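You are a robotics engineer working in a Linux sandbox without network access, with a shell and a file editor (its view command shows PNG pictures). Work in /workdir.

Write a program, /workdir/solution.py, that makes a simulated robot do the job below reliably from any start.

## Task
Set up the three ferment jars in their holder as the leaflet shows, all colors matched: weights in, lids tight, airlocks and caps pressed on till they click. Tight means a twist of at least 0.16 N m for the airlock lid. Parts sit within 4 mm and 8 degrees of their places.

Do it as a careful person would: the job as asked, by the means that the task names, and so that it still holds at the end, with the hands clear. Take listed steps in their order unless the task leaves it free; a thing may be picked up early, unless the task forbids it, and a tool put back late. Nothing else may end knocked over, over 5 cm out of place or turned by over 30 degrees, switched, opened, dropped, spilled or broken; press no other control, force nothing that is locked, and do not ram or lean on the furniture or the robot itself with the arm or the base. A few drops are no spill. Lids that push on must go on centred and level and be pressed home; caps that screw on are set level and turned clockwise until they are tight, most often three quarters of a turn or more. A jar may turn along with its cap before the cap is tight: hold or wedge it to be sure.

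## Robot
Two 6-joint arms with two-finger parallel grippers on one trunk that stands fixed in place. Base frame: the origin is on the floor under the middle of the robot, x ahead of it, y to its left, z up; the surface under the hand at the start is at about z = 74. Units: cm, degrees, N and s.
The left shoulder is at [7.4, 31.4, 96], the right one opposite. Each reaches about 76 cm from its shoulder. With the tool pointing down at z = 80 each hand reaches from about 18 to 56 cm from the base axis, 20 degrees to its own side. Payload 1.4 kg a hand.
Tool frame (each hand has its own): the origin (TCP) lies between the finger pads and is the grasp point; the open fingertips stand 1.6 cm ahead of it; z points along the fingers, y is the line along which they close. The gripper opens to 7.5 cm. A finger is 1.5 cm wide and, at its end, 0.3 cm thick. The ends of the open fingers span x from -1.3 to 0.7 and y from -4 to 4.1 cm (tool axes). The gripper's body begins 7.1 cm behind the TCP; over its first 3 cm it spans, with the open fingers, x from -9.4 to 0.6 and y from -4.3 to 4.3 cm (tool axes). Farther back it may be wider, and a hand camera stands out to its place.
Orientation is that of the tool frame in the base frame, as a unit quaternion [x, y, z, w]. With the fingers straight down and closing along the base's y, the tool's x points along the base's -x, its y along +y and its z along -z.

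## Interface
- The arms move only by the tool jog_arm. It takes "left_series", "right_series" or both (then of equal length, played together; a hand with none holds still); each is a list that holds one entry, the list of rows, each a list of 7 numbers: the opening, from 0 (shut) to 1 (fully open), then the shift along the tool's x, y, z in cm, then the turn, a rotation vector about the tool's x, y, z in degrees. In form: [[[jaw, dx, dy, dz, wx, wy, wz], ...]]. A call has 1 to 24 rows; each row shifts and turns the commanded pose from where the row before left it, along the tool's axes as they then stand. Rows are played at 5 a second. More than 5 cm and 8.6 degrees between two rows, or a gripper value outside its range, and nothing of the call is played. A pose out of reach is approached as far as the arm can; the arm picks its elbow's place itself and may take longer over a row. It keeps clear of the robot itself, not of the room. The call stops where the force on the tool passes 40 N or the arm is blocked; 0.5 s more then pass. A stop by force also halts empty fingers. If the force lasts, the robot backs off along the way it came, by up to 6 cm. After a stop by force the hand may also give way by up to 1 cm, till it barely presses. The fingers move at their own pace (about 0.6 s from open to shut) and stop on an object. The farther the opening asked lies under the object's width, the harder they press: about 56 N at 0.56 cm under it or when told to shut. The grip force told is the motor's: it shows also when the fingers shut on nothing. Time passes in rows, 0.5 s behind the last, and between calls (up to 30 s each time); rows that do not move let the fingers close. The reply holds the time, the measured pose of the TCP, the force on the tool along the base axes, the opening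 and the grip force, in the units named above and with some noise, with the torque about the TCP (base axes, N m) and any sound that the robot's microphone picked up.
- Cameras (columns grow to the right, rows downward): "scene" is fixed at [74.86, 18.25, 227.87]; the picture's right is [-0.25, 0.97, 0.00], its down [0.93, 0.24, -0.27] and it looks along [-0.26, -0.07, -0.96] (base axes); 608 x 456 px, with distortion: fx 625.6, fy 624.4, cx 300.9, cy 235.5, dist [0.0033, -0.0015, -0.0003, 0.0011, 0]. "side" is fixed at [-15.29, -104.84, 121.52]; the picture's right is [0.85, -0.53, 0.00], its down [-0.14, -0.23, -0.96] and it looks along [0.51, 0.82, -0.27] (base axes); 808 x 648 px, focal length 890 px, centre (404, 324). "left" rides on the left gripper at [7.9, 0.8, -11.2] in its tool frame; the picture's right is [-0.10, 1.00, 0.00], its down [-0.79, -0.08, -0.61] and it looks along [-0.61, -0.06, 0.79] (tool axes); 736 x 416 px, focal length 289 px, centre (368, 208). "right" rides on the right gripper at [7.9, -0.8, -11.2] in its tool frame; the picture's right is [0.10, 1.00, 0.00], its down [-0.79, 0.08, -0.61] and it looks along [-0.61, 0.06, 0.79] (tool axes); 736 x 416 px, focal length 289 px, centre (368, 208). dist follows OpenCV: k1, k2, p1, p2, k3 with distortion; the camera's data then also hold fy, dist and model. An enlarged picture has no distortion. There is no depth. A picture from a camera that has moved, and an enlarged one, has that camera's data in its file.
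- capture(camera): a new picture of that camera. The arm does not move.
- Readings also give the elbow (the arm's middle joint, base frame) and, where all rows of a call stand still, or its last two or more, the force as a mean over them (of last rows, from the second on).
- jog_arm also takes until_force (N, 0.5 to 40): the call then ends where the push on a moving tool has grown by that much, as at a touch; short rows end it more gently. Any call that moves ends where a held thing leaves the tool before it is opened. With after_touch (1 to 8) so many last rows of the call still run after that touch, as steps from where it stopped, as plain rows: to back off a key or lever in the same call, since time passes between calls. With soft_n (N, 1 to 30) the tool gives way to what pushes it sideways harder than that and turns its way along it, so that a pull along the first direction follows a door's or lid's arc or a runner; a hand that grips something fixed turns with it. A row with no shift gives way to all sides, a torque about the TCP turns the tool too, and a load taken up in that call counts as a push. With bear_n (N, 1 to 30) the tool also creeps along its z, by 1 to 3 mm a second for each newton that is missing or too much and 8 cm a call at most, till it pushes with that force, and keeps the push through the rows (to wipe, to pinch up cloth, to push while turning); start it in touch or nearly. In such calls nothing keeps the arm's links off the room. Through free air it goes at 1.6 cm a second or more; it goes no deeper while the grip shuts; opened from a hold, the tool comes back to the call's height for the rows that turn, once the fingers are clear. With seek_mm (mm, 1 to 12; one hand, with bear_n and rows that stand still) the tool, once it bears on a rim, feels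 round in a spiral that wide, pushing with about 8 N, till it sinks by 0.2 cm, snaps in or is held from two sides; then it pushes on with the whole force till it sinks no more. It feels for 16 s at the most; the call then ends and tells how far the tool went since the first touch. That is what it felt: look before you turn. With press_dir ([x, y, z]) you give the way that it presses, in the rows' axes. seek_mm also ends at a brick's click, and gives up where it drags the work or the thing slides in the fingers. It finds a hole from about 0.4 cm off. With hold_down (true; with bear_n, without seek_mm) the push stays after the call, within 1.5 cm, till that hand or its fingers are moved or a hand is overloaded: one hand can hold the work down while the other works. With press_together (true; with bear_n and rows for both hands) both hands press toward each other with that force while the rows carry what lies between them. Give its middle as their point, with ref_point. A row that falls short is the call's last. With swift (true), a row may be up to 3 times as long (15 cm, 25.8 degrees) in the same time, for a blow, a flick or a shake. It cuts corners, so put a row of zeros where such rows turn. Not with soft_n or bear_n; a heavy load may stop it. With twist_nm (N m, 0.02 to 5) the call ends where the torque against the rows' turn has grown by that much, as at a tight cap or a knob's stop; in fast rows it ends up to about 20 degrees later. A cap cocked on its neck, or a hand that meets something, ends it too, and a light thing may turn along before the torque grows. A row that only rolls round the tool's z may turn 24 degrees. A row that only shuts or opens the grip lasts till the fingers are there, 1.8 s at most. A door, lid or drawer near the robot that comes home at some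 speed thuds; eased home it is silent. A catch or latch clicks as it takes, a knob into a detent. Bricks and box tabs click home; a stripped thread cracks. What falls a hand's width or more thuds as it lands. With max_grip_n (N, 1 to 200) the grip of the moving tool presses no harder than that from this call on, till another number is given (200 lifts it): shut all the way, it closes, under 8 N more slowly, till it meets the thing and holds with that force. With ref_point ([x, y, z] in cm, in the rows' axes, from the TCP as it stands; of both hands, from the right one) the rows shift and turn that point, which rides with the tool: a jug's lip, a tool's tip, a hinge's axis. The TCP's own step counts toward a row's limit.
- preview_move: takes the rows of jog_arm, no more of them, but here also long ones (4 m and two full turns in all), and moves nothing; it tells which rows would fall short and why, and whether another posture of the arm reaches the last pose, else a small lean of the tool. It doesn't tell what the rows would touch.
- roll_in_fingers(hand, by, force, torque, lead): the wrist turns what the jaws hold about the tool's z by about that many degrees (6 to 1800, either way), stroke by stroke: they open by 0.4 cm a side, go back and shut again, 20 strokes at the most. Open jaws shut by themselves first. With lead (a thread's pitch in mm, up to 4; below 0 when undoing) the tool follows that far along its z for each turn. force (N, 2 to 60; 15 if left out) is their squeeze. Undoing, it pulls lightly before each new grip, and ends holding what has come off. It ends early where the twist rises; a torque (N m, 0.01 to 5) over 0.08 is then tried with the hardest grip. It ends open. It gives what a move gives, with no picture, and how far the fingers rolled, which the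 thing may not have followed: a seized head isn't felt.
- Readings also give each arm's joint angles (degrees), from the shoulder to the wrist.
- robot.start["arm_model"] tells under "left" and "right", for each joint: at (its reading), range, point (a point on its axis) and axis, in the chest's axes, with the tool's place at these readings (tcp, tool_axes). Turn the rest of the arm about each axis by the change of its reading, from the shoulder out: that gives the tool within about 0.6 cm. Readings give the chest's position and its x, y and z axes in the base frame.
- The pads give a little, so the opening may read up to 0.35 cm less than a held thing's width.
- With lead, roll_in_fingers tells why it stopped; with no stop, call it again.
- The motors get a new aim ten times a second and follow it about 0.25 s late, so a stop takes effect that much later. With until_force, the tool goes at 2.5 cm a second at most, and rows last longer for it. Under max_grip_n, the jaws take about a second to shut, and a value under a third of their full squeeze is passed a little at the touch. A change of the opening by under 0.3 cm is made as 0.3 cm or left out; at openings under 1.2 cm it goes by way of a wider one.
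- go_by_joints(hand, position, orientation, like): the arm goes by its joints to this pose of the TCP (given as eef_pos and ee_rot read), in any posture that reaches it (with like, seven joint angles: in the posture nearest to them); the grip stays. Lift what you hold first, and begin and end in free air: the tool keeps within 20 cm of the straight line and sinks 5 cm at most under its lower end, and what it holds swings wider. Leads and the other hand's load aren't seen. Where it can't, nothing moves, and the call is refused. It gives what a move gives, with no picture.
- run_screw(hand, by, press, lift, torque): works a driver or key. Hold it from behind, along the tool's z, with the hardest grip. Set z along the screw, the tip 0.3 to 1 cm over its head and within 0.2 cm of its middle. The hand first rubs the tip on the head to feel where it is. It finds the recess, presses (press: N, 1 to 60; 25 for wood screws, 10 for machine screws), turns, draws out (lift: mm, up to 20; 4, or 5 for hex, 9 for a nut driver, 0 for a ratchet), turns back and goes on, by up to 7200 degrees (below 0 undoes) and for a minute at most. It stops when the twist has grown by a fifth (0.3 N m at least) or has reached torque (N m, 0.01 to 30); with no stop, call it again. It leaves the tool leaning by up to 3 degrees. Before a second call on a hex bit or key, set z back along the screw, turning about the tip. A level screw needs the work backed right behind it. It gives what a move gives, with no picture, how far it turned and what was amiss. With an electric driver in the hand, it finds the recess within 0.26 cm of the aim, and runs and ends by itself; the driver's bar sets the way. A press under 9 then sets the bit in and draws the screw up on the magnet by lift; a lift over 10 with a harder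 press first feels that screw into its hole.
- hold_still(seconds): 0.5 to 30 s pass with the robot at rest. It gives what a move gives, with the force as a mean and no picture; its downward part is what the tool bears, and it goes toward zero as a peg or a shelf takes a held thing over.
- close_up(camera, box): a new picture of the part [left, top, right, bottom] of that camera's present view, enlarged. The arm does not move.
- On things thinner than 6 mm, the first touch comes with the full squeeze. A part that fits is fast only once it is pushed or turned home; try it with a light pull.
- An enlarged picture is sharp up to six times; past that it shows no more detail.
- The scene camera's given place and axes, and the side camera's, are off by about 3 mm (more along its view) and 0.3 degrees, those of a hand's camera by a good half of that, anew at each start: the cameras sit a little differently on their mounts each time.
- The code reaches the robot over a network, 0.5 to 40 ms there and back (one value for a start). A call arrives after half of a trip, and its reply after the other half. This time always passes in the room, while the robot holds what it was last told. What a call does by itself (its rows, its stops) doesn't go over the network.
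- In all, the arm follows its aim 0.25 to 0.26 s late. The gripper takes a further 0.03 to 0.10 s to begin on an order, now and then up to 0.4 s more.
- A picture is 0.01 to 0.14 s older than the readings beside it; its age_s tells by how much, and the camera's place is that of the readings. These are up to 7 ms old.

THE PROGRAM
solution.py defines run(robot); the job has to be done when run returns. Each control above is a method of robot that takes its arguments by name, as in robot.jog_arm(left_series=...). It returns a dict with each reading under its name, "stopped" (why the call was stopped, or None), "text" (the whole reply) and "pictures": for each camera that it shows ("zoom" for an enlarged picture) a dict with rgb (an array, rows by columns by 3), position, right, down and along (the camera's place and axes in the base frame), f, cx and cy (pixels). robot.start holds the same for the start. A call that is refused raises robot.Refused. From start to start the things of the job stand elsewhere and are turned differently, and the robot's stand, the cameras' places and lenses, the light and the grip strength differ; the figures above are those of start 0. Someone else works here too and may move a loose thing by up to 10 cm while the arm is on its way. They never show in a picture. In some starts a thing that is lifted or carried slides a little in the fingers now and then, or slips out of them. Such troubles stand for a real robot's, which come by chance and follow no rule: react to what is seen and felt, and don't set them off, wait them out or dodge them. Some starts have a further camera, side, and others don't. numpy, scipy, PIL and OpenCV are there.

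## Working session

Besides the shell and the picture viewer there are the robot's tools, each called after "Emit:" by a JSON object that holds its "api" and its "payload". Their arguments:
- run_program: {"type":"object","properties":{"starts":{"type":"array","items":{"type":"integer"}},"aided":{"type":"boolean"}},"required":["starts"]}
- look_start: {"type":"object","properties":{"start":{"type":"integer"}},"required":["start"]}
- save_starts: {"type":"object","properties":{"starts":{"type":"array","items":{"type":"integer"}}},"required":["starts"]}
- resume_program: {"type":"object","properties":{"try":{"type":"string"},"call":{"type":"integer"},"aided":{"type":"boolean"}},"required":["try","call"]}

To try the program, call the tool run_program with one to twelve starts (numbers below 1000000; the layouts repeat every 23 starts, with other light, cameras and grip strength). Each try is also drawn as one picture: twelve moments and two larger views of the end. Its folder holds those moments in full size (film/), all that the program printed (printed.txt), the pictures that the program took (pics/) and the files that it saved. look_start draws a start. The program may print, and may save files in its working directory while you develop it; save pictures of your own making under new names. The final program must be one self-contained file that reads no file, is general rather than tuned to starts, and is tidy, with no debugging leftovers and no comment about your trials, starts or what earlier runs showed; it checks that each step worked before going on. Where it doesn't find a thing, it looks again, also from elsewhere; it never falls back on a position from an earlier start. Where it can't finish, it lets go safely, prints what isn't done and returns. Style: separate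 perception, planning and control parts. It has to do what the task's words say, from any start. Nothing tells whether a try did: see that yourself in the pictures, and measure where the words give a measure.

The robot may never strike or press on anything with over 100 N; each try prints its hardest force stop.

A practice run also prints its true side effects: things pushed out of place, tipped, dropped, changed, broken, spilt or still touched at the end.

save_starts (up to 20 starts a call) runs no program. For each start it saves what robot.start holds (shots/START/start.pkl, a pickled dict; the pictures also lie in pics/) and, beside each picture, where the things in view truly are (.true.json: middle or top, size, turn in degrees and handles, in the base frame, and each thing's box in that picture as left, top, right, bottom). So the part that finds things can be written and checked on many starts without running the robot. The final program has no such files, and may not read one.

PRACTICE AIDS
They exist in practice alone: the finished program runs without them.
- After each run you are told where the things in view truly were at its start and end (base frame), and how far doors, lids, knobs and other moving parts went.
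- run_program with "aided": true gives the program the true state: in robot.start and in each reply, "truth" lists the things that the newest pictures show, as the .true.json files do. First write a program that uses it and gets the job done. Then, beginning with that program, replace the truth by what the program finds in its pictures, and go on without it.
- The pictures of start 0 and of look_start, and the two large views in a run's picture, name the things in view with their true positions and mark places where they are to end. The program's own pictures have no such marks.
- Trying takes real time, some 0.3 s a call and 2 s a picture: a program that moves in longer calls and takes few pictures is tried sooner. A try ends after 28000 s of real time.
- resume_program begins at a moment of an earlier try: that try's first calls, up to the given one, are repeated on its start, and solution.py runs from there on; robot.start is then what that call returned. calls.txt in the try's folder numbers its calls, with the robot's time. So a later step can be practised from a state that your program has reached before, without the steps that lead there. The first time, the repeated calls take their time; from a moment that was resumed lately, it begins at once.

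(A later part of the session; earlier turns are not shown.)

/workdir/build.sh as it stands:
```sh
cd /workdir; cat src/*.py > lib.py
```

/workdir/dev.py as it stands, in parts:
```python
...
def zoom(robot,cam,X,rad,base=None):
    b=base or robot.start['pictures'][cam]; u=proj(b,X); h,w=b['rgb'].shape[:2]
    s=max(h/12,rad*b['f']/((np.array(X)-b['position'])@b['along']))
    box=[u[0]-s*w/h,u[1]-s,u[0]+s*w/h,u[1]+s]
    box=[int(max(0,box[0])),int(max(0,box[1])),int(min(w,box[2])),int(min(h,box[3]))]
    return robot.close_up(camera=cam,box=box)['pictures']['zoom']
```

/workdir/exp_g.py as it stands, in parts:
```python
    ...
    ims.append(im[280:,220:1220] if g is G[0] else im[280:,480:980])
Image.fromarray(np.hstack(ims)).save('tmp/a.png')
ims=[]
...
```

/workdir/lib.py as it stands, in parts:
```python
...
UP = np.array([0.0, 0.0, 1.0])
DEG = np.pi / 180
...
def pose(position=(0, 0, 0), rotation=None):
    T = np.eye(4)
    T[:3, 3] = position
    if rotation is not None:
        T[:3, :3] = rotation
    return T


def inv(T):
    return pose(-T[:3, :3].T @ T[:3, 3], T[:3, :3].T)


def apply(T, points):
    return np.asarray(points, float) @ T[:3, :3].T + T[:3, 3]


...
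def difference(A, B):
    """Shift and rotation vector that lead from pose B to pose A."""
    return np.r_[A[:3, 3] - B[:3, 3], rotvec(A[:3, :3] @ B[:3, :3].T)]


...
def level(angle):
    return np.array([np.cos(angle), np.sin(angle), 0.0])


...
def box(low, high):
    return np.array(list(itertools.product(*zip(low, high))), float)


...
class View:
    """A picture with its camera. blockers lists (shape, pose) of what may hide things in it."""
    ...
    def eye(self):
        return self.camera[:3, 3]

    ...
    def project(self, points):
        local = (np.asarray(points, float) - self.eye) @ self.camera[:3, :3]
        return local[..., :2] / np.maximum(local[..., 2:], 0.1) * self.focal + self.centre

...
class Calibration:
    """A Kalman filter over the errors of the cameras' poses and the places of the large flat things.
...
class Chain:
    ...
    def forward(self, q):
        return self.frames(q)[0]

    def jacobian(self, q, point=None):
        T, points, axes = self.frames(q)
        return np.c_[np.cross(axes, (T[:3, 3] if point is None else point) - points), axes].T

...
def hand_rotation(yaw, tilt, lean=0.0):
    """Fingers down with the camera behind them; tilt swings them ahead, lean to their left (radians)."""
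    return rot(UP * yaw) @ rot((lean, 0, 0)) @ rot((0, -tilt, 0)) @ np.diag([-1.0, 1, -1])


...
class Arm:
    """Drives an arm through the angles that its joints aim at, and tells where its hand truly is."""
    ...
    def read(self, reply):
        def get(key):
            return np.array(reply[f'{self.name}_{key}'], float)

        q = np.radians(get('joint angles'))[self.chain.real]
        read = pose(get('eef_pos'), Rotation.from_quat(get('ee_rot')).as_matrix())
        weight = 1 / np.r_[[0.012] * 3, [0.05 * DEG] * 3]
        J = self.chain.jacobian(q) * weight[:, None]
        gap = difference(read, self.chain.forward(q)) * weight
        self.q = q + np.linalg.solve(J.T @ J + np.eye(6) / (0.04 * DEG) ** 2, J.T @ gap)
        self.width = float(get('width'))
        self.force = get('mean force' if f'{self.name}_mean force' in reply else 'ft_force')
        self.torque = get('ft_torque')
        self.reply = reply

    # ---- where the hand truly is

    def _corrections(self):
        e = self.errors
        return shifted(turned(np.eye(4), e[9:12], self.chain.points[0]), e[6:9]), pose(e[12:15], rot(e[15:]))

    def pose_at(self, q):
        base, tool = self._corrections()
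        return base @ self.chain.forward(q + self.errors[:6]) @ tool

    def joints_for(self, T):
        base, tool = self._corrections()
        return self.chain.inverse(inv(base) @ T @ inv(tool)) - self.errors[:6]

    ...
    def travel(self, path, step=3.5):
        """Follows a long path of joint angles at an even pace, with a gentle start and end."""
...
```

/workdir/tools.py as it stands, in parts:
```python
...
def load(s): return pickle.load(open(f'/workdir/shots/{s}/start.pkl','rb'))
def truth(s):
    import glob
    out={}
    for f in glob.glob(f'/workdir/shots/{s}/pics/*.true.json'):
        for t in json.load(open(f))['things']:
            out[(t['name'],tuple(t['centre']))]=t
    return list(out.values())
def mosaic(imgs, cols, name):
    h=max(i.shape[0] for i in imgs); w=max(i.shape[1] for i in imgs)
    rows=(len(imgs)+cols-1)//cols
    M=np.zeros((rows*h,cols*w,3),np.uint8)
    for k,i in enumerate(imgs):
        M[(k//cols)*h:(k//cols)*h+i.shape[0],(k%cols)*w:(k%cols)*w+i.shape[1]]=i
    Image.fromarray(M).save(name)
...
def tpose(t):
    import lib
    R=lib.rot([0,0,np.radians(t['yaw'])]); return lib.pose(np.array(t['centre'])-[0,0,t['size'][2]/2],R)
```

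View /workdir/start0/pics/000_scene.png

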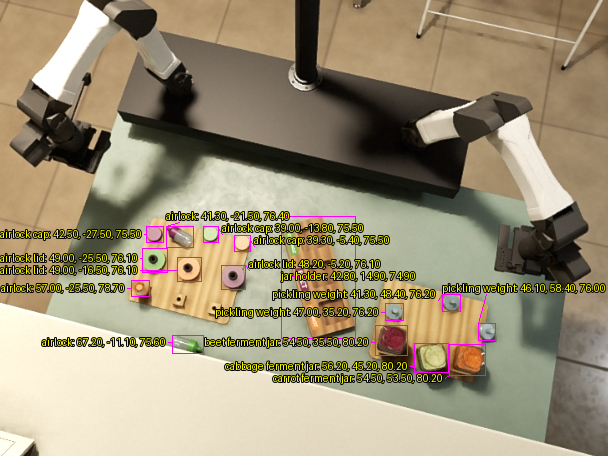

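View /workdir/start0/pics/000_side.png

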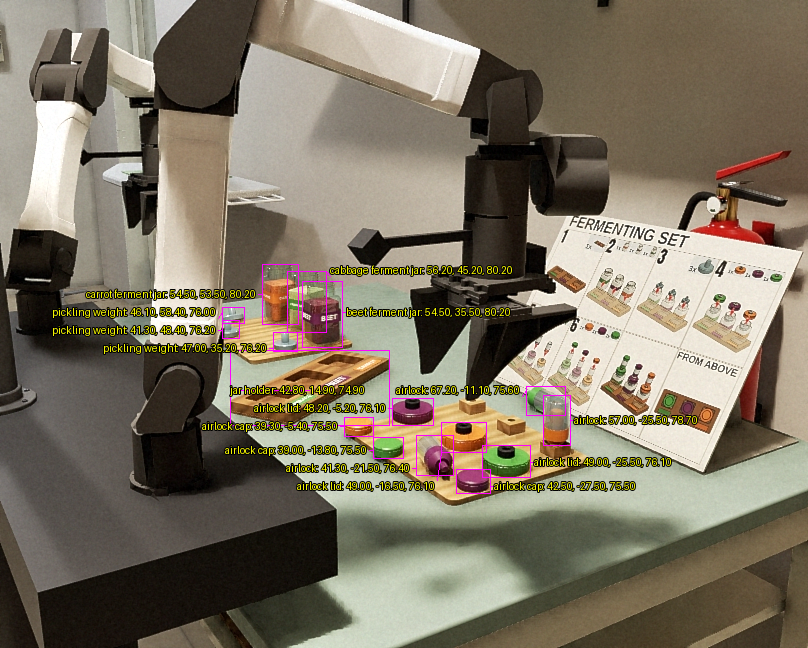

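```bash
cd /workdir && ls tmp pics runs runs/007_start0 runs/007_start0/pics runs/006_start3/pics; cat shots/0/pics/*scene.true.json | head -c 2500; cat solution.py
```

```text
pics:

runs:
003_start9
004_start9
005_start3
006_start20
006_start22
006_start3
007_start0
008_start3

runs/006_start3/pics:
000_left.json
000_left.png
000_right.json
000_right.png
000_scene.json
000_scene.png
000_side.json
000_side.png
002_right.json
002_right.png
004_right.json
004_right.png
006_right.json
006_right.png
009_right.json
009_right.png
011_right.json
011_right.png
013_right.json
013_right.png
016_right.json
016_right.png
018_right.json
018_right.png
021_right.json
021_right.png
023_right.json
023_right.png
028_left.json
028_left.png
030_left.json
030_left.png
032_left.json
032_left.png
035_left.json
035_left.png
037_left.json
037_left.png
041_side.json
041_side.png
042_left.json
042_left.png

runs/007_start0:
calls.txt
film
film.png
log.pkl
pics
printed.txt
solution.py

runs/007_start0/pics:
000_left.json
000_left.png
000_right.json
000_right.png
000_scene.json
000_scene.png
000_side.json
000_side.png
002_zoom.json
002_zoom.png
003_zoom.json
003_zoom.png
004_zoom.json
004_zoom.png
005_zoom.json
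005_zoom.png
006_zoom.json
006_zoom.png
007_zoom.json
007_zoom.png
008_zoom.json
008_zoom.png
009_zoom.json
009_zoom.png
010_zoom.json
010_zoom.png
011_zoom.json
011_zoom.png
012_zoom.json
012_zoom.png
013_zoom.json
013_zoom.png
014_zoom.json
014_zoom.png
015_zoom.json
015_zoom.png
016_zoom.json
016_zoom.png
017_zoom.json
017_zoom.png
018_zoom.json
018_zoom.png
019_zoom.json
019_zoom.png
020_zoom.json
020_zoom.png
025_zoom.json
025_zoom.png
026_right.json
026_right.png
031_zoom.json
031_zoom.png
032_right.json
032_right.png
036_zoom.json
036_zoom.png
037_right.json
037_right.png
042_zoom.json
042_zoom.png
043_right.json
043_right.png

tmp:
a.png
b.png
err.pkl
m1.png
{"time_s": 0.0, "things": [{"name": "jar holder", "centre": [42.8, 14.9, 74.9], "size": [29.0, 11.0, 1.8], "yaw": 30.0, "tilt": 0, "foot_top_z": [74.0, 75.8], "box": [281, 216, 355, 338]}, {"name": "cabbage ferment jar", "centre": [56.2, 45.2, 80.2], "size": [5.9, 5.9, 10.8], "yaw": -157.0, "tilt": 0, "foot_top_z": [74.8, 85.6], "box": [414, 343, 448, 372]}, {"name": "pickling weight", "centre": [46.1, 58.4, 76.0], "size": [4.2, 4.2, 2.9], "yaw": -155.0, "tilt": 21, "foot_top_z": [73.7, 78.4], "box": [478, 323, 495, 340]}, {"name": "beet ferment jar", "centre": [54.5, 35.5, 80.2], "size": [5.9, 5.9, 10.8], "yaw": -90.0, "tilt": 0, "foot_top_z": [74.8, 85.6], "box": [375, 325, 407, 355]}, {"name": "pickling weight", "centre": [41.3, 48.4, 76.2], "size": [4.2, 4.2, 2.9], "yaw": 179.0, "tilt": 0, "foot_top_z": [74.8, 77.7], "box": [442, 294, 460, 311]}, {"name": "carrot ferment jar", "centre": [54.5, 53.5, 80.2], "size": [5.9, 5.9, 10.8], "yaw": -90.0, "tilt": 0, "foot_top_z": [74.8, 85.6], "box": [449, 344, 485, 375]}, {"name": "pickling weight", "centre": [47.0, 35.2, 76.2], "size": [4.2, 4.2, 2.9], "yaw": 109.0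, "tilt": 0, "foot_top_z": [74.8, 77.7], "box": [385, 303, 403, 320]}, {"name": "airlock lid", "centre": [49.0, -25.5, 76.1], "size": [5.8, 5.8, 2.6], "yaw": 90.0, "tilt": 0, "foot_top_z": [74.8, 77.4], "box": [142, 248, 167, 272]}, {"name": "airlock", "centre": [67.2, -11.1, 75.6], "size": [3.2, 3.2, 7.0], "yaw": 177.0, "tilt": 90, "foot_top_z": [73.7, 77.5], "box": [172, 335, 203, 353]}, {"name": "airlock cap", "centre": [39.0, -13.8, 75.5], "size": [3.9, 3.9, 1.4], "yaw": 175.0, "tilt": 0, "foot_top_z": [74.8, 76.1], "box": [203, 226, 218, 242]}, {"name": "airlock lid", "centre": [48.2, -5.2, 76.1], "size": [5.8, 5.8, 2.6], "yaw": 9.0, "tilt": 0, "foot_top_z": [74.8, 77.4], "box": [221, 265, 245, 289]}, {"name": "airlock", "centre": [41.3, -21.5, 76.4], "size": [3.2, 3.2, 7.0], "yaw": 164.0, "tilt": 90, "foot_top_z": [74.2, 78.7], "box": [166, 226, 193, 247]}, {"name": "airlock cap", "centre": [42.5, -27.5, 75.5], "size": [3.9, 3.9, 1.4], "yaw": -3.0, "tilt": 0, "foot_top_z": [74.8, 76.1], "box": [146, 226, 163, 242]}, {"name": "airlock lid", "centre": [49.0, -16.5, 76.1], "size": [5.8, 5.8, 2.6], "yaw": 90.0, "tilt": 0, "foot_top_z": [74.8, 77.4], "box": [177, 257, 201, 281]}, {"name": "airlock", "centre": [57.0, -25.5, 78.7], "size": [3.2, 3.2, 7.0], "yaw": 90.0, "tilt": 0, "foot_top_z": [75.2, 82.2], "box": [131, 280, 149, 296]}, {"name": "airlimport sys; sys.path.insert(0,'/workdir')
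from dev import *
def run(robot):
    log=[]
    a=Arm(robot,'left'); C=a.chain
    def rec(tag,u,pic=False):
        log.append(dict(tag=tag,u=u.copy(),cp=a.cp,cR=a.cR,p=a.p,R=a.R,q=a.q,f=a.f,t=a.t,mf=a.r.get('left_mean force'),pic=robot.capture(camera='left')['pictures']['left'] if pic else None))
    def jcmd(us): a.play([C.fk(u) for u in us])
    step=np.radians([.1,.1,.12,.25,.25,.25])
    a.line([32,20,92],toolR(-20,10),jaw=0)
    for name,P,R in (('near',[36,18,84],toolR(-20,15)),('far',[60,2,86],toolR(-28,42))):
        a.line(P,R); q0,e=C.ik(a.cp,a.cR,np.radians(a.q)); print(e)
        for k in list(range(0,8))+list(range(8,-8,-1))+list(range(-8,1)):
            u=q0+k*step; jcmd([u]); rec(name,u)
        rng=np.random.default_rng(0)
        for trial in range(6):
            q1=q0+step*rng.uniform(-10,10,6)
            jcmd([q1]); rec(name+'jump',q1)
            jcmd([q1+step*k for k in ((7,-6,5,-4,3,-2,1,0) if trial%2 else (8,8,-6.5,-6.5,5,5,-3.5,-3.5,2,2,0))]); rec(name+'dither',q1)
        Q=np.array([P[0]-(6 if name=='near' else 0),P[1],77.]); a.line(Q+[0,0,6]); a.line(Q,step=1.5)
        for dz in (0,.5,1,1.5,2,2.5,3,3.5,4,2,0):
            a.line(Q-[0,0,dz]); 
            if a.r['stopped']: break
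            a.line(a.cp); u,_=C.ik(a.cp,a.cR,np.radians(a.q)); rec(name+'press',u,dz in(0,3.5)); print(dz,a.p,*a.err(),a.f,a.t)
        a.line(Q+[0,0,10])
    pickle.dump(log,open('log.pkl','wb'))
```

```bash
cd /workdir && cat > /tmp/m.py <<'E'
import sys; sys.path.insert(0,'/workdir')
from tools import *
import glob
fs=sorted(glob.glob('runs/007_start0/pics/*zoom.png'))
ims=[cv2.resize(np.array(Image.open(f).convert('RGB')),(400,300)) for f in fs]
for f,i in zip(fs,ims): cv2.putText(i,f[-12:-9],(5,20),0,0.7,(255,255,0),2)
mosaic(ims,5,'tmp/a.png')
E
python3 /tmp/m.py
```

```text
(no output)
```

View /workdir/tmp/a.png

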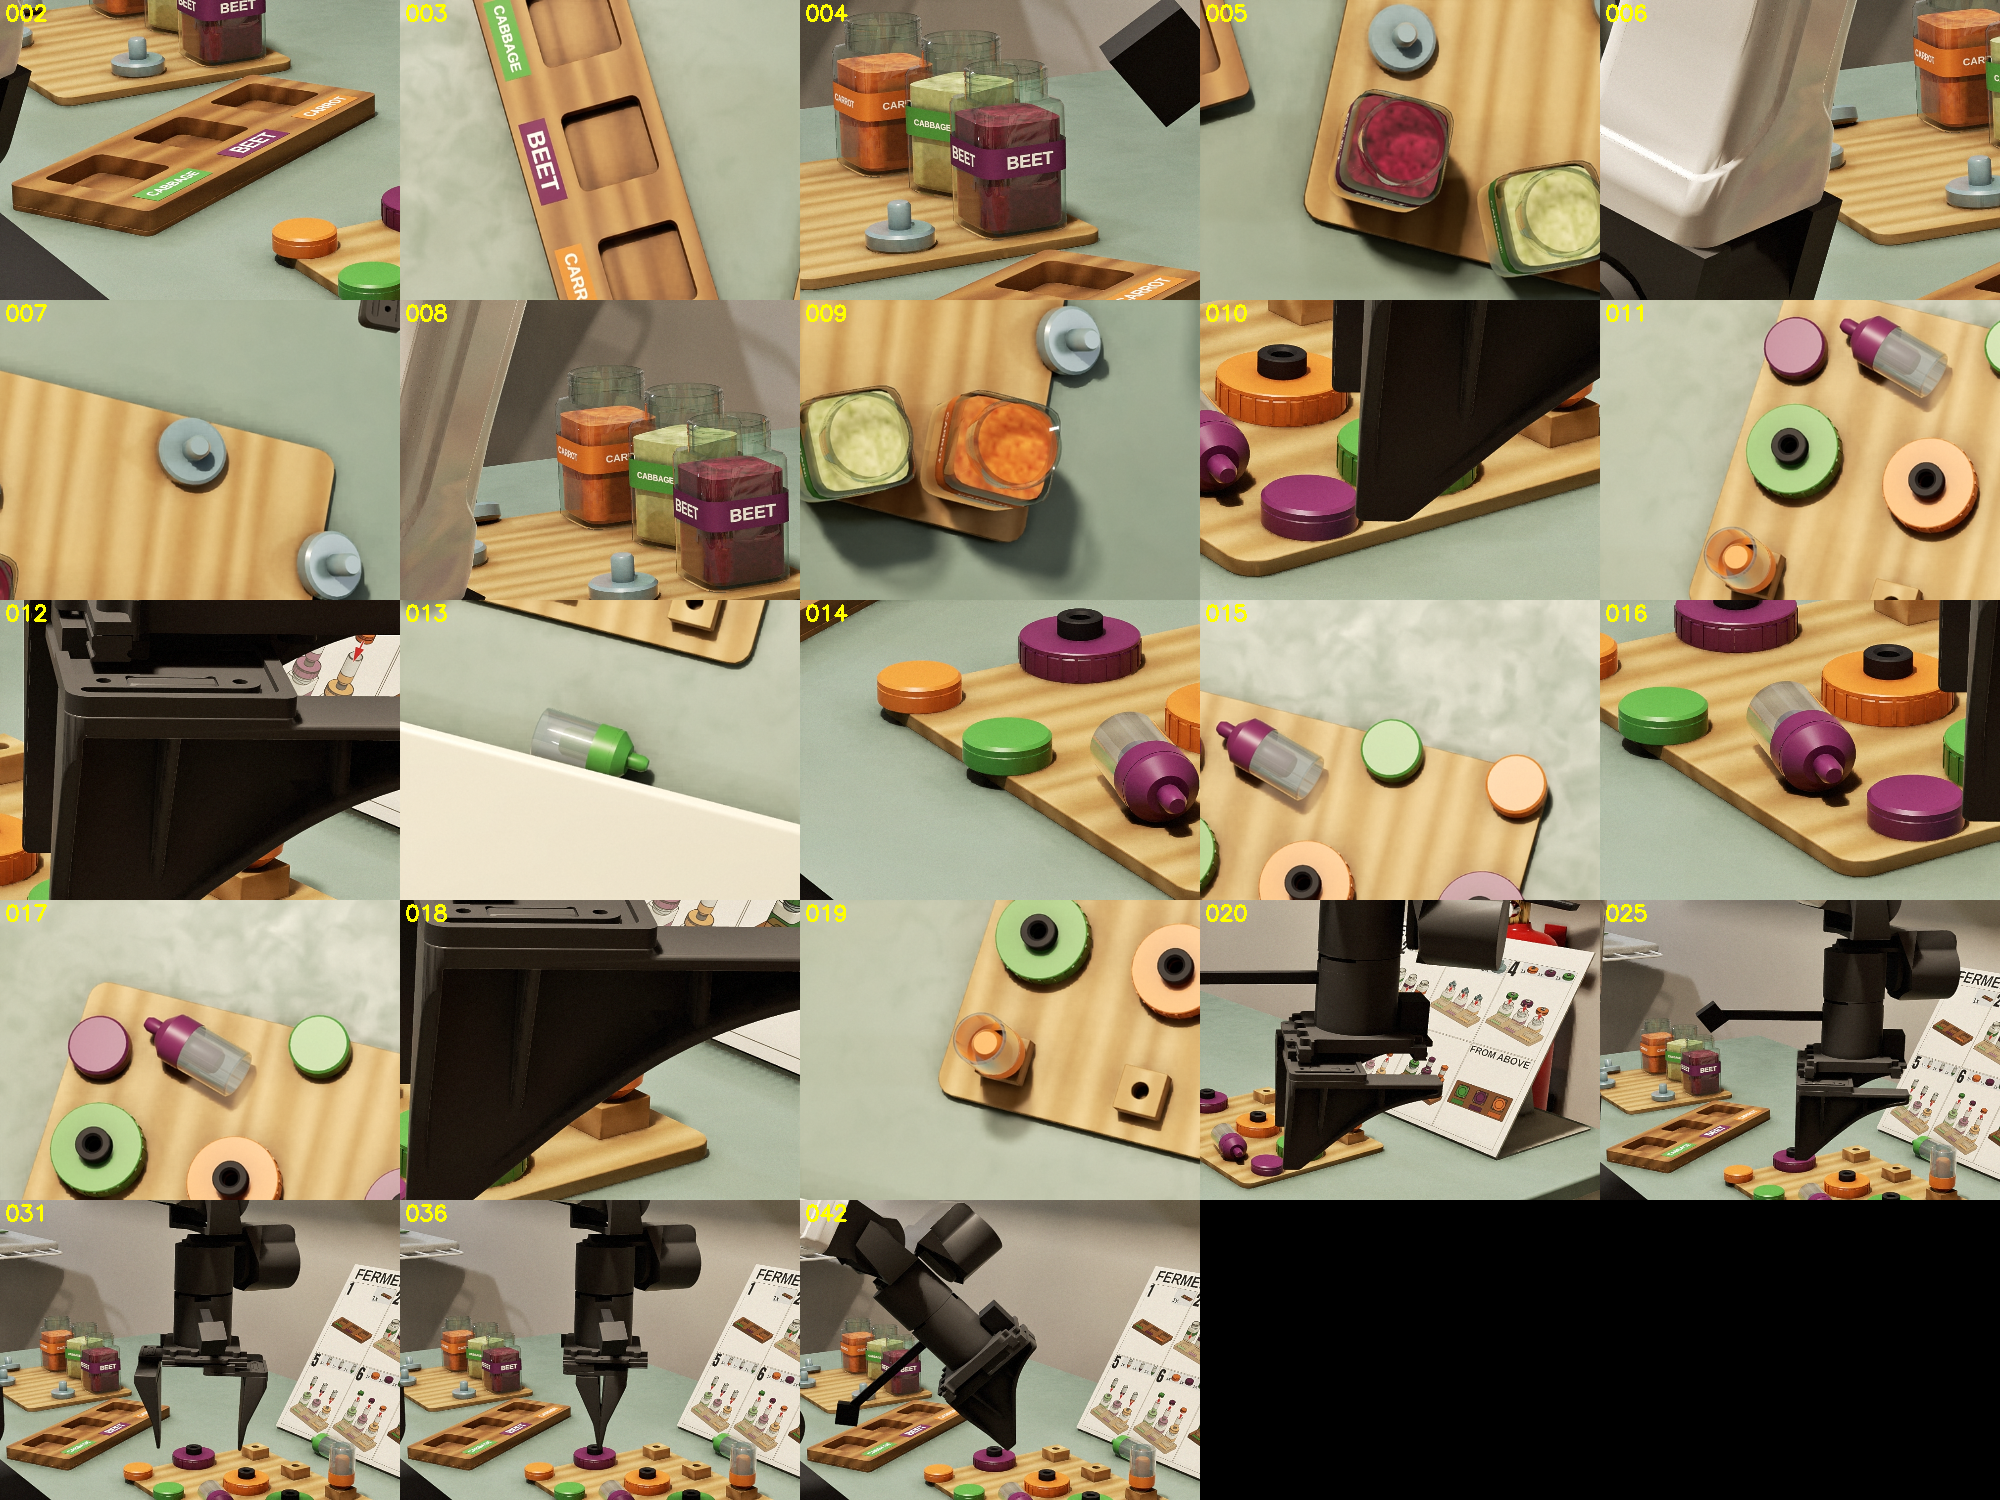

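```bash
cd /workdir && cat > /tmp/m.py <<'E'
import sys; sys.path.insert(0,'/workdir')
from tools import *
import lib
for s in range(23):
    T=truth(s); h=[t for t in T if t['name']=='jar holder'][0]
    H=tpose(h); out=[]
    for k in(-1,0,1):
        p=lib.apply(H,(k*9.6,1.2,0)); out.append('L%2.0f R%2.0f'%(np.hypot(p[0]-6,p[1]-30),np.hypot(p[0]-6,p[1]+30)))
    al=[t for t in T if t['name']=='airlock']
    print(s,'%4.0f %3.0f %4.0f'%(*h['centre'][:2],h['yaw']),' | '.join(out),'  ',' '.join('(%2.0f,%3.0f,%4.1f y%4.0f t%2.0f r%2.0f)'%(*t['centre'],t['yaw'],t['tilt'],np.hypot(t['centre'][0]-6,t['centre'][1]+30)) for t in al))
E
python3 /tmp/m.py
```

```text
0   43  15   30 L34 R50 | L39 R58 | L45 R67    (67,-11,75.6 y 177 t90 r64) (41,-22,76.4 y 164 t90 r36) (57,-26,78.7 y  90 t 0 r51)
1   47  16  -35 L35 R62 | L44 R62 | L53 R64    (64, -4,76.4 y  97 t90 r63) (62,-16,78.7 y  90 t 0 r58) (61,-22,76.4 y  87 t90 r56)
2   51   6   14 L44 R50 | L50 R58 | L58 R67    (62,-16,75.8 y 143 t79 r58) (70,-28,75.6 y-176 t90 r64) (65,-35,76.3 y -87 t89 r59)
3   41   5   21 L37 R42 | L42 R50 | L48 R59    (57,-18,78.7 y  90 t 0 r53) (57,-26,78.7 y  90 t 0 r51) (57,-36,78.7 y  90 t 0 r51)
4   52  13   -4 L40 R58 | L49 R64 | L58 R71    (71,-10,75.6 y 164 t90 r68) (61,  4,75.6 y -58 t90 r65) (58,-20,76.4 y 130 t90 r53)
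5   47  19  -90 L42 R72 | L44 R65 | L47 R58    (56, -7,76.4 y-114 t90 r55) (55,-17,76.4 y-127 t90 r51) (61,-33,75.6 y  92 t90 r55)
6   56  12 -156 L61 R75 | L54 R65 | L47 R56    (71, -7,75.6 y 177 t91 r69) (62,-20,76.4 y  93 t90 r57) (61,-26,78.7 y  87 t 0 r55)
7   42   6   19 L37 R43 | L42 R51 | L49 R60    (59,-20,76.4 y 122 t90 r54) (61,-30,76.2 y  38 t102 r55) (57,-36,78.7 y  90 t 0 r51)
8   52   4 -166 L61 R65 | L53 R56 | L47 R47    (63,-20,75.6 y  22 t90 r58) (57,-34,76.4 y 101 t90 r51) (62,-45,75.6 y -40 t90 r58)
9   55  18   14 L41 R61 | L50 R69 | L58 R77    (62, -2,75.6 y-176 t90 r63) (61,-14,76.4 y  70 t90 r57) (62,-28,78.7 y  88 t 0 r56)
10   42   0   94 L53 R41 | L46 R46 | L40 R52    (66,-25,75.6 y 174 t90 r61) (66,-32,75.6 y 179 t90 r60) (50,-40,76.4 y 178 t90 r46)
11   46  14   11 L35 R53 | L43 R60 | L51 R68    (72,-12,75.6 y 162 t90 r68) (62,-20,76.4 y  82 t90 r57) (62,-26,78.7 y  90 t 0 r56)
12   48   2   -8 L41 R47 | L50 R53 | L59 R60    (61,-16,76.4 y-121 t90 r56) (72,-23,75.6 y 178 t90 r66) (62,-30,78.7 y  90 t 0 r56)
13   51   2   19 L47 R46 | L52 R55 | L59 R65    (62, -4,75.6 y  79 t90 r62) (56,-24,76.4 y  80 t90 r51) (57,-33,76.7 y 123 t95 r51)
14   53  21    4 L38 R63 | L48 R70 | L57 R77    (60, -4,76.3 y  64 t102 r61) (56,-22,76.4 y-107 t90 r51) (57,-26,78.7 y  90 t 0 r51)
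15   47  19   -5 L33 R60 | L43 R65 | L52 R71    (57,-11,76.4 y  87 t90 r54) (57,-16,78.7 y  90 t 0 r53) (57,-26,78.7 y  90 t 0 r51)
16   48  15 -174 L54 R69 | L45 R61 | L37 R54    (58,-11,76.4 y -68 t90 r55) (57,-16,78.7 y  90 t 0 r53) (57,-26,78.7 y  90 t 0 r51)
17   41   6    8 L35 R44 | L42 R51 | L49 R59    (67,-16,75.6 y 157 t91 r62) (57,-22,78.7 y  90 t 0 r52) (59,-27,76.4 y  72 t91 r53)
18   42  12  146 L50 R56 | L41 R54 | L31 R54    (57,-11,78.7 y  87 t 0 r54) (64,-20,75.6 y  -1 t90 r59) (64,-31,75.6 y 177 t90 r58)
19   52  18  -93 L47 R74 | L48 R67 | L51 R60    (64, -5,76.4 y  94 t90 r63) (60,  8,75.6 y -51 t91 r66) (70,-13,75.6 y  -4 t90 r66)
20   50   4    0 L43 R49 | L51 R57 | L59 R64    (64,-12,75.6 y 173 t90 r61) (61,-28,78.7 y  88 t 0 r55) (60,-33,76.4 y -70 t90 r54)
21   53   2  178 L64 R64 | L55 R56 | L47 R48    (71,-15,75.6 y-170 t91 r67) (64,-22,76.4 y  48 t91 r58) (71,-32,75.6 y 177 t90 r65)
22   44   7 -179 L53 R60 | L44 R52 | L37 R46    (55,-11,78.7 y  92 t 0 r53) (56,-20,78.7 y  92 t 0 r50) (55,-25,76.4 y  74 t90 r49)
```

```bash
cd /workdir && cat > /tmp/m.py <<'E'
import sys; sys.path.insert(0,'/workdir')
from tools import *
ims=[]
for s in (0,4,9):
    p=load(s)['pictures']; ims+= [p['left']['rgb'],p['right']['rgb']]
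for n in ('026_right','043_right'): ims.append(np.array(Image.open(f'runs/007_start0/pics/{n}.png').convert('RGB')))
mosaic(ims,2,'tmp/a.png')
print(open('runs/007_start0/pics/025_zoom.json').read()[:900])
print({k:(v if k!='rgb' else 0) for k,v in load(0)['pictures']['left'].items()})
E
python3 /tmp/m.py
```

```text
{"position": [-15.29, -104.84, 121.52], "right": [0.8475, -0.5308, 0.0], "down": [-0.1412, -0.2255, -0.964], "along": [0.5117, 0.8169, -0.266], "f": 1853.8, "cx": 374.8, "cy": 379.2, "age_s": 0.084}
{'position': array([ 20.71,  57.24, 107.5 ]), 'right': array([0.0934, 0.9955, 0.0129]), 'down': array([ 0.7887, -0.0819,  0.6093]), 'along': array([ 0.6076, -0.0467, -0.7928]), 'f': 289.0, 'cx': 368.0, 'cy': 208.0, 'age_s': 0.02, 'rgb': 0}
```

View /workdir/tmp/a.png

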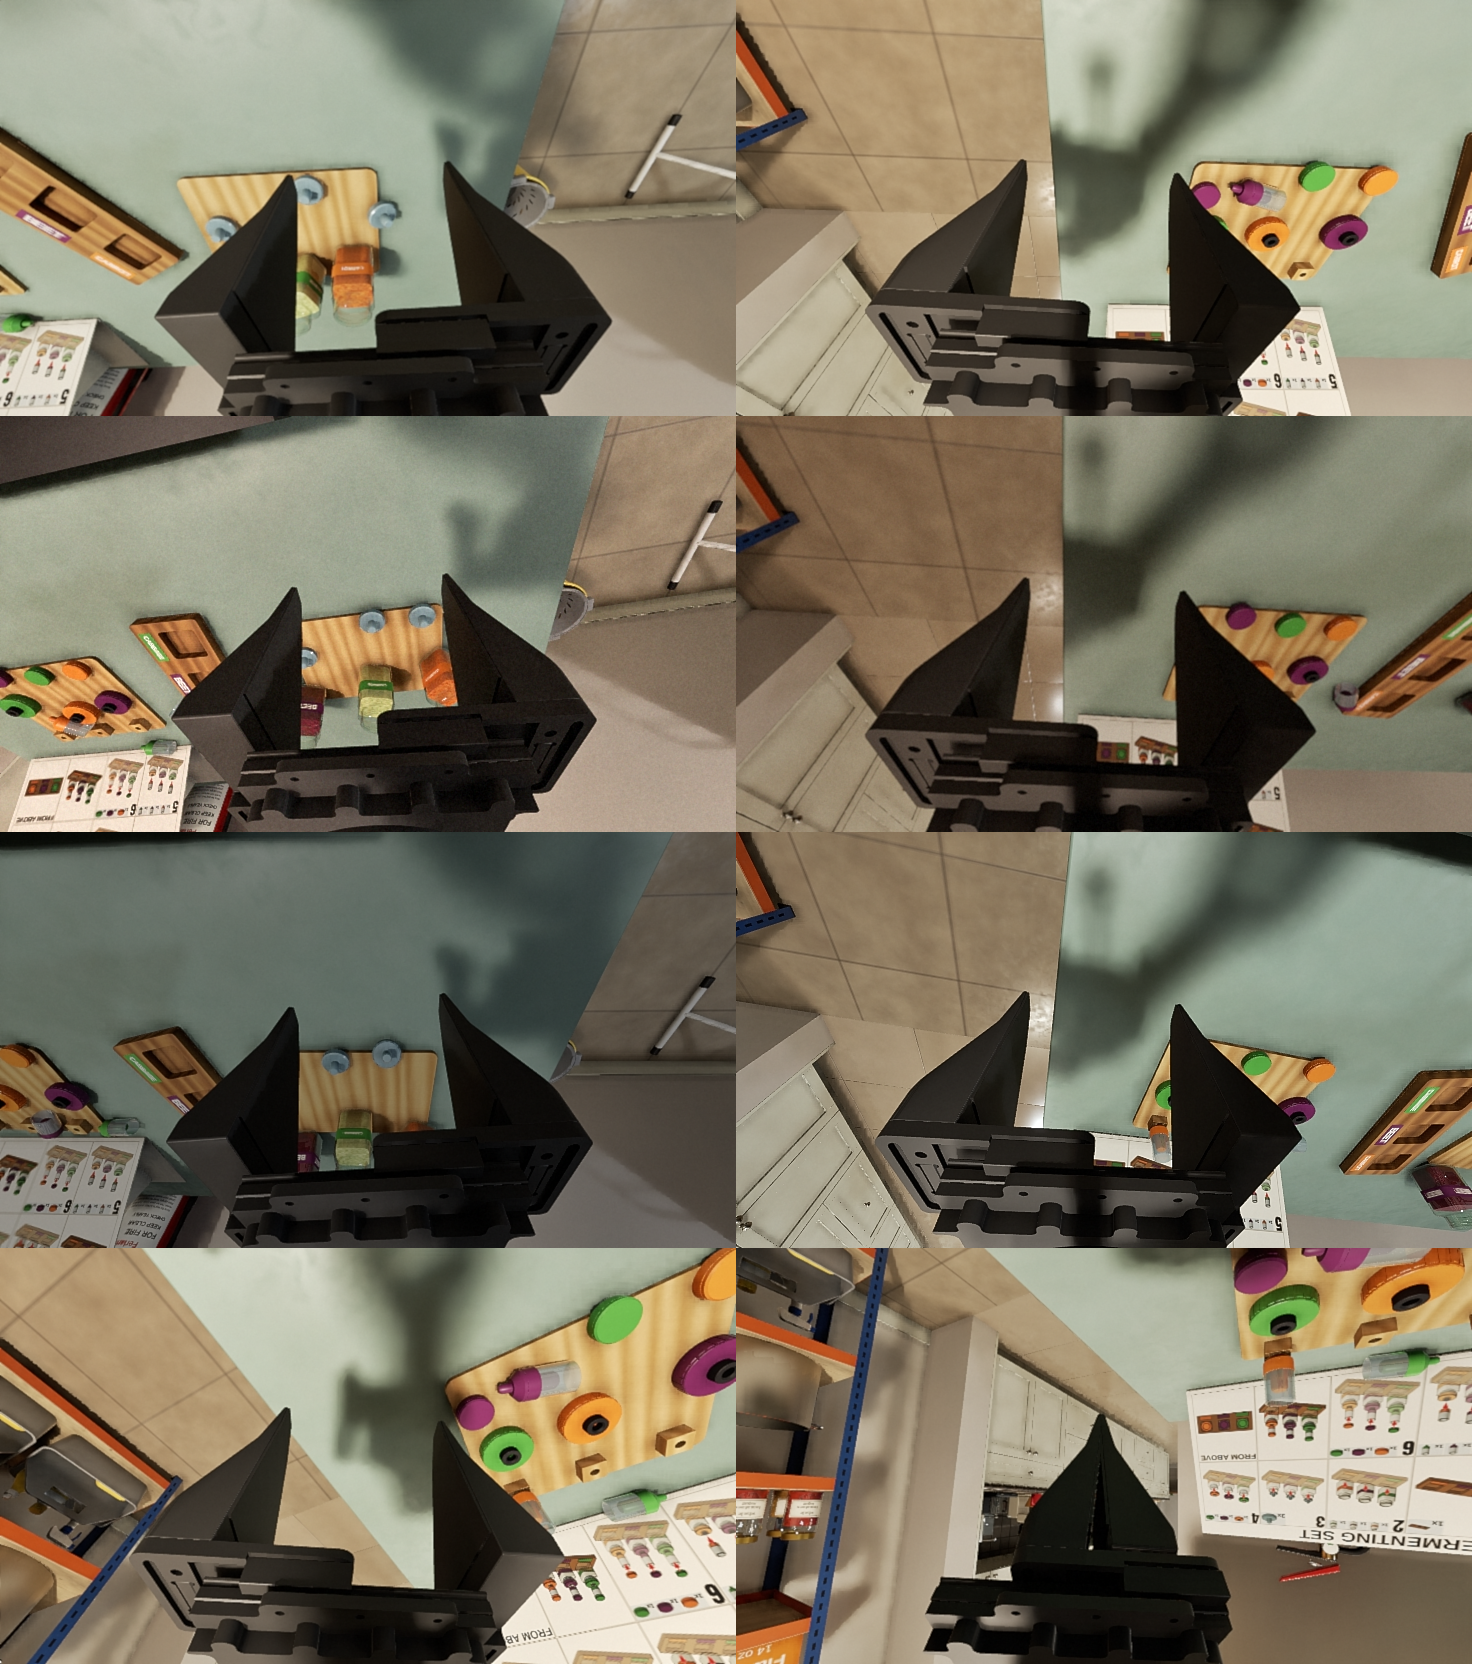

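```bash
cd /workdir && python3 - <<'E'
s=open('src/g_control.py').read()
s=s.replace('''        q = np.radians(get('joint angles'))[self.chain.real]
        read = pose(get('eef_pos'), Rotation.from_quat(get('ee_rot')).as_matrix())
        weight = 1 / np.r_[[0.012] * 3, [0.05 * DEG] * 3]
        J = self.chain.jacobian(q) * weight[:, None]
        gap = difference(read, self.chain.forward(q)) * weight
        self.q = q + np.linalg.solve(J.T @ J + np.eye(6) / (0.04 * DEG) ** 2, J.T @ gap)
        self.width''','''        self.q = np.radians(get('joint angles'))[self.chain.real]
        self.locate(pose(get('eef_pos'), Rotation.from_quat(get('ee_rot')).as_matrix()))
        self.width''')
s=s.replace('''    # ---- where the hand truly is
''','''    def locate(self, reading):
        """Refines the joint angles by a reading of the tool's pose."""
        weight = 1 / np.r_[[0.012] * 3, [0.05 * DEG] * 3]
        J = self.chain.jacobian(self.q) * weight[:, None]
        gap = difference(reading, self.chain.forward(self.q)) * weight
        self.q = self.q + np.linalg.solve(J.T @ J + np.eye(6) / (0.04 * DEG) ** 2, J.T @ gap)

    # ---- where the hand truly is
''')
open('src/g_control.py','w').write(s)
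E
sh build.sh
cat > solution.py <<'E'
import sys; sys.path.insert(0,'/workdir')
from lib import *
import pickle
def run(robot):
    cal=Calibration([]); log=[]
    arms=[Arm(robot,n,cal) for n in('left','right')]
    base=View(robot.start['pictures']['scene'])
    for y0,y1 in((-52,-8),(-14,30),(24,68)):
        px=base.project(box((30,y0,74),(74,y1,76))); lo=np.maximum(px.min(0),0); hi=np.minimum(px.max(0),base.size)
        r=robot.close_up(camera='scene',box=[int(lo[0]),int(lo[1]),int(hi[0]),int(hi[1])])
        log.append(dict(cam='scene',pic=r['pictures']['zoom'],truth=r.get('truth')))
    for arm,side in zip(arms,(1,-1)):
        home=arm.q.copy()
        for b,r,z,t in((18,37,100,20),(-8,32,97,3),(-30,38,100,20)):
            b=b*side*DEG; T=pose(arm.chain.points[0]*(1,1,0)+r*level(b)+z*UP,hand_rotation(b,t*DEG))
            arm.opening=0.5
            arm.travel([arm.joints_for(T)])
            e=difference(T,arm.T); q=arm.q.copy()
            r=robot.capture(camera=arm.name); pic=r['pictures'][arm.name]
            d=difference(View(pic).camera@inv(arm.mount),arm.chain.forward(q))
            print(arm.name,np.round(e[:3],2),np.round(e[3:]/DEG,1),np.round(d[:3],3),np.round(d[3:]/DEG,2))
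            log.append(dict(cam=arm.name,pic=pic,q=q,width=arm.width,truth=r.get('truth')))
        arm.travel([home])
    pickle.dump(dict(start=robot.start,log=log),open('log.pkl','wb'))
E
```

```text
(no output)
```

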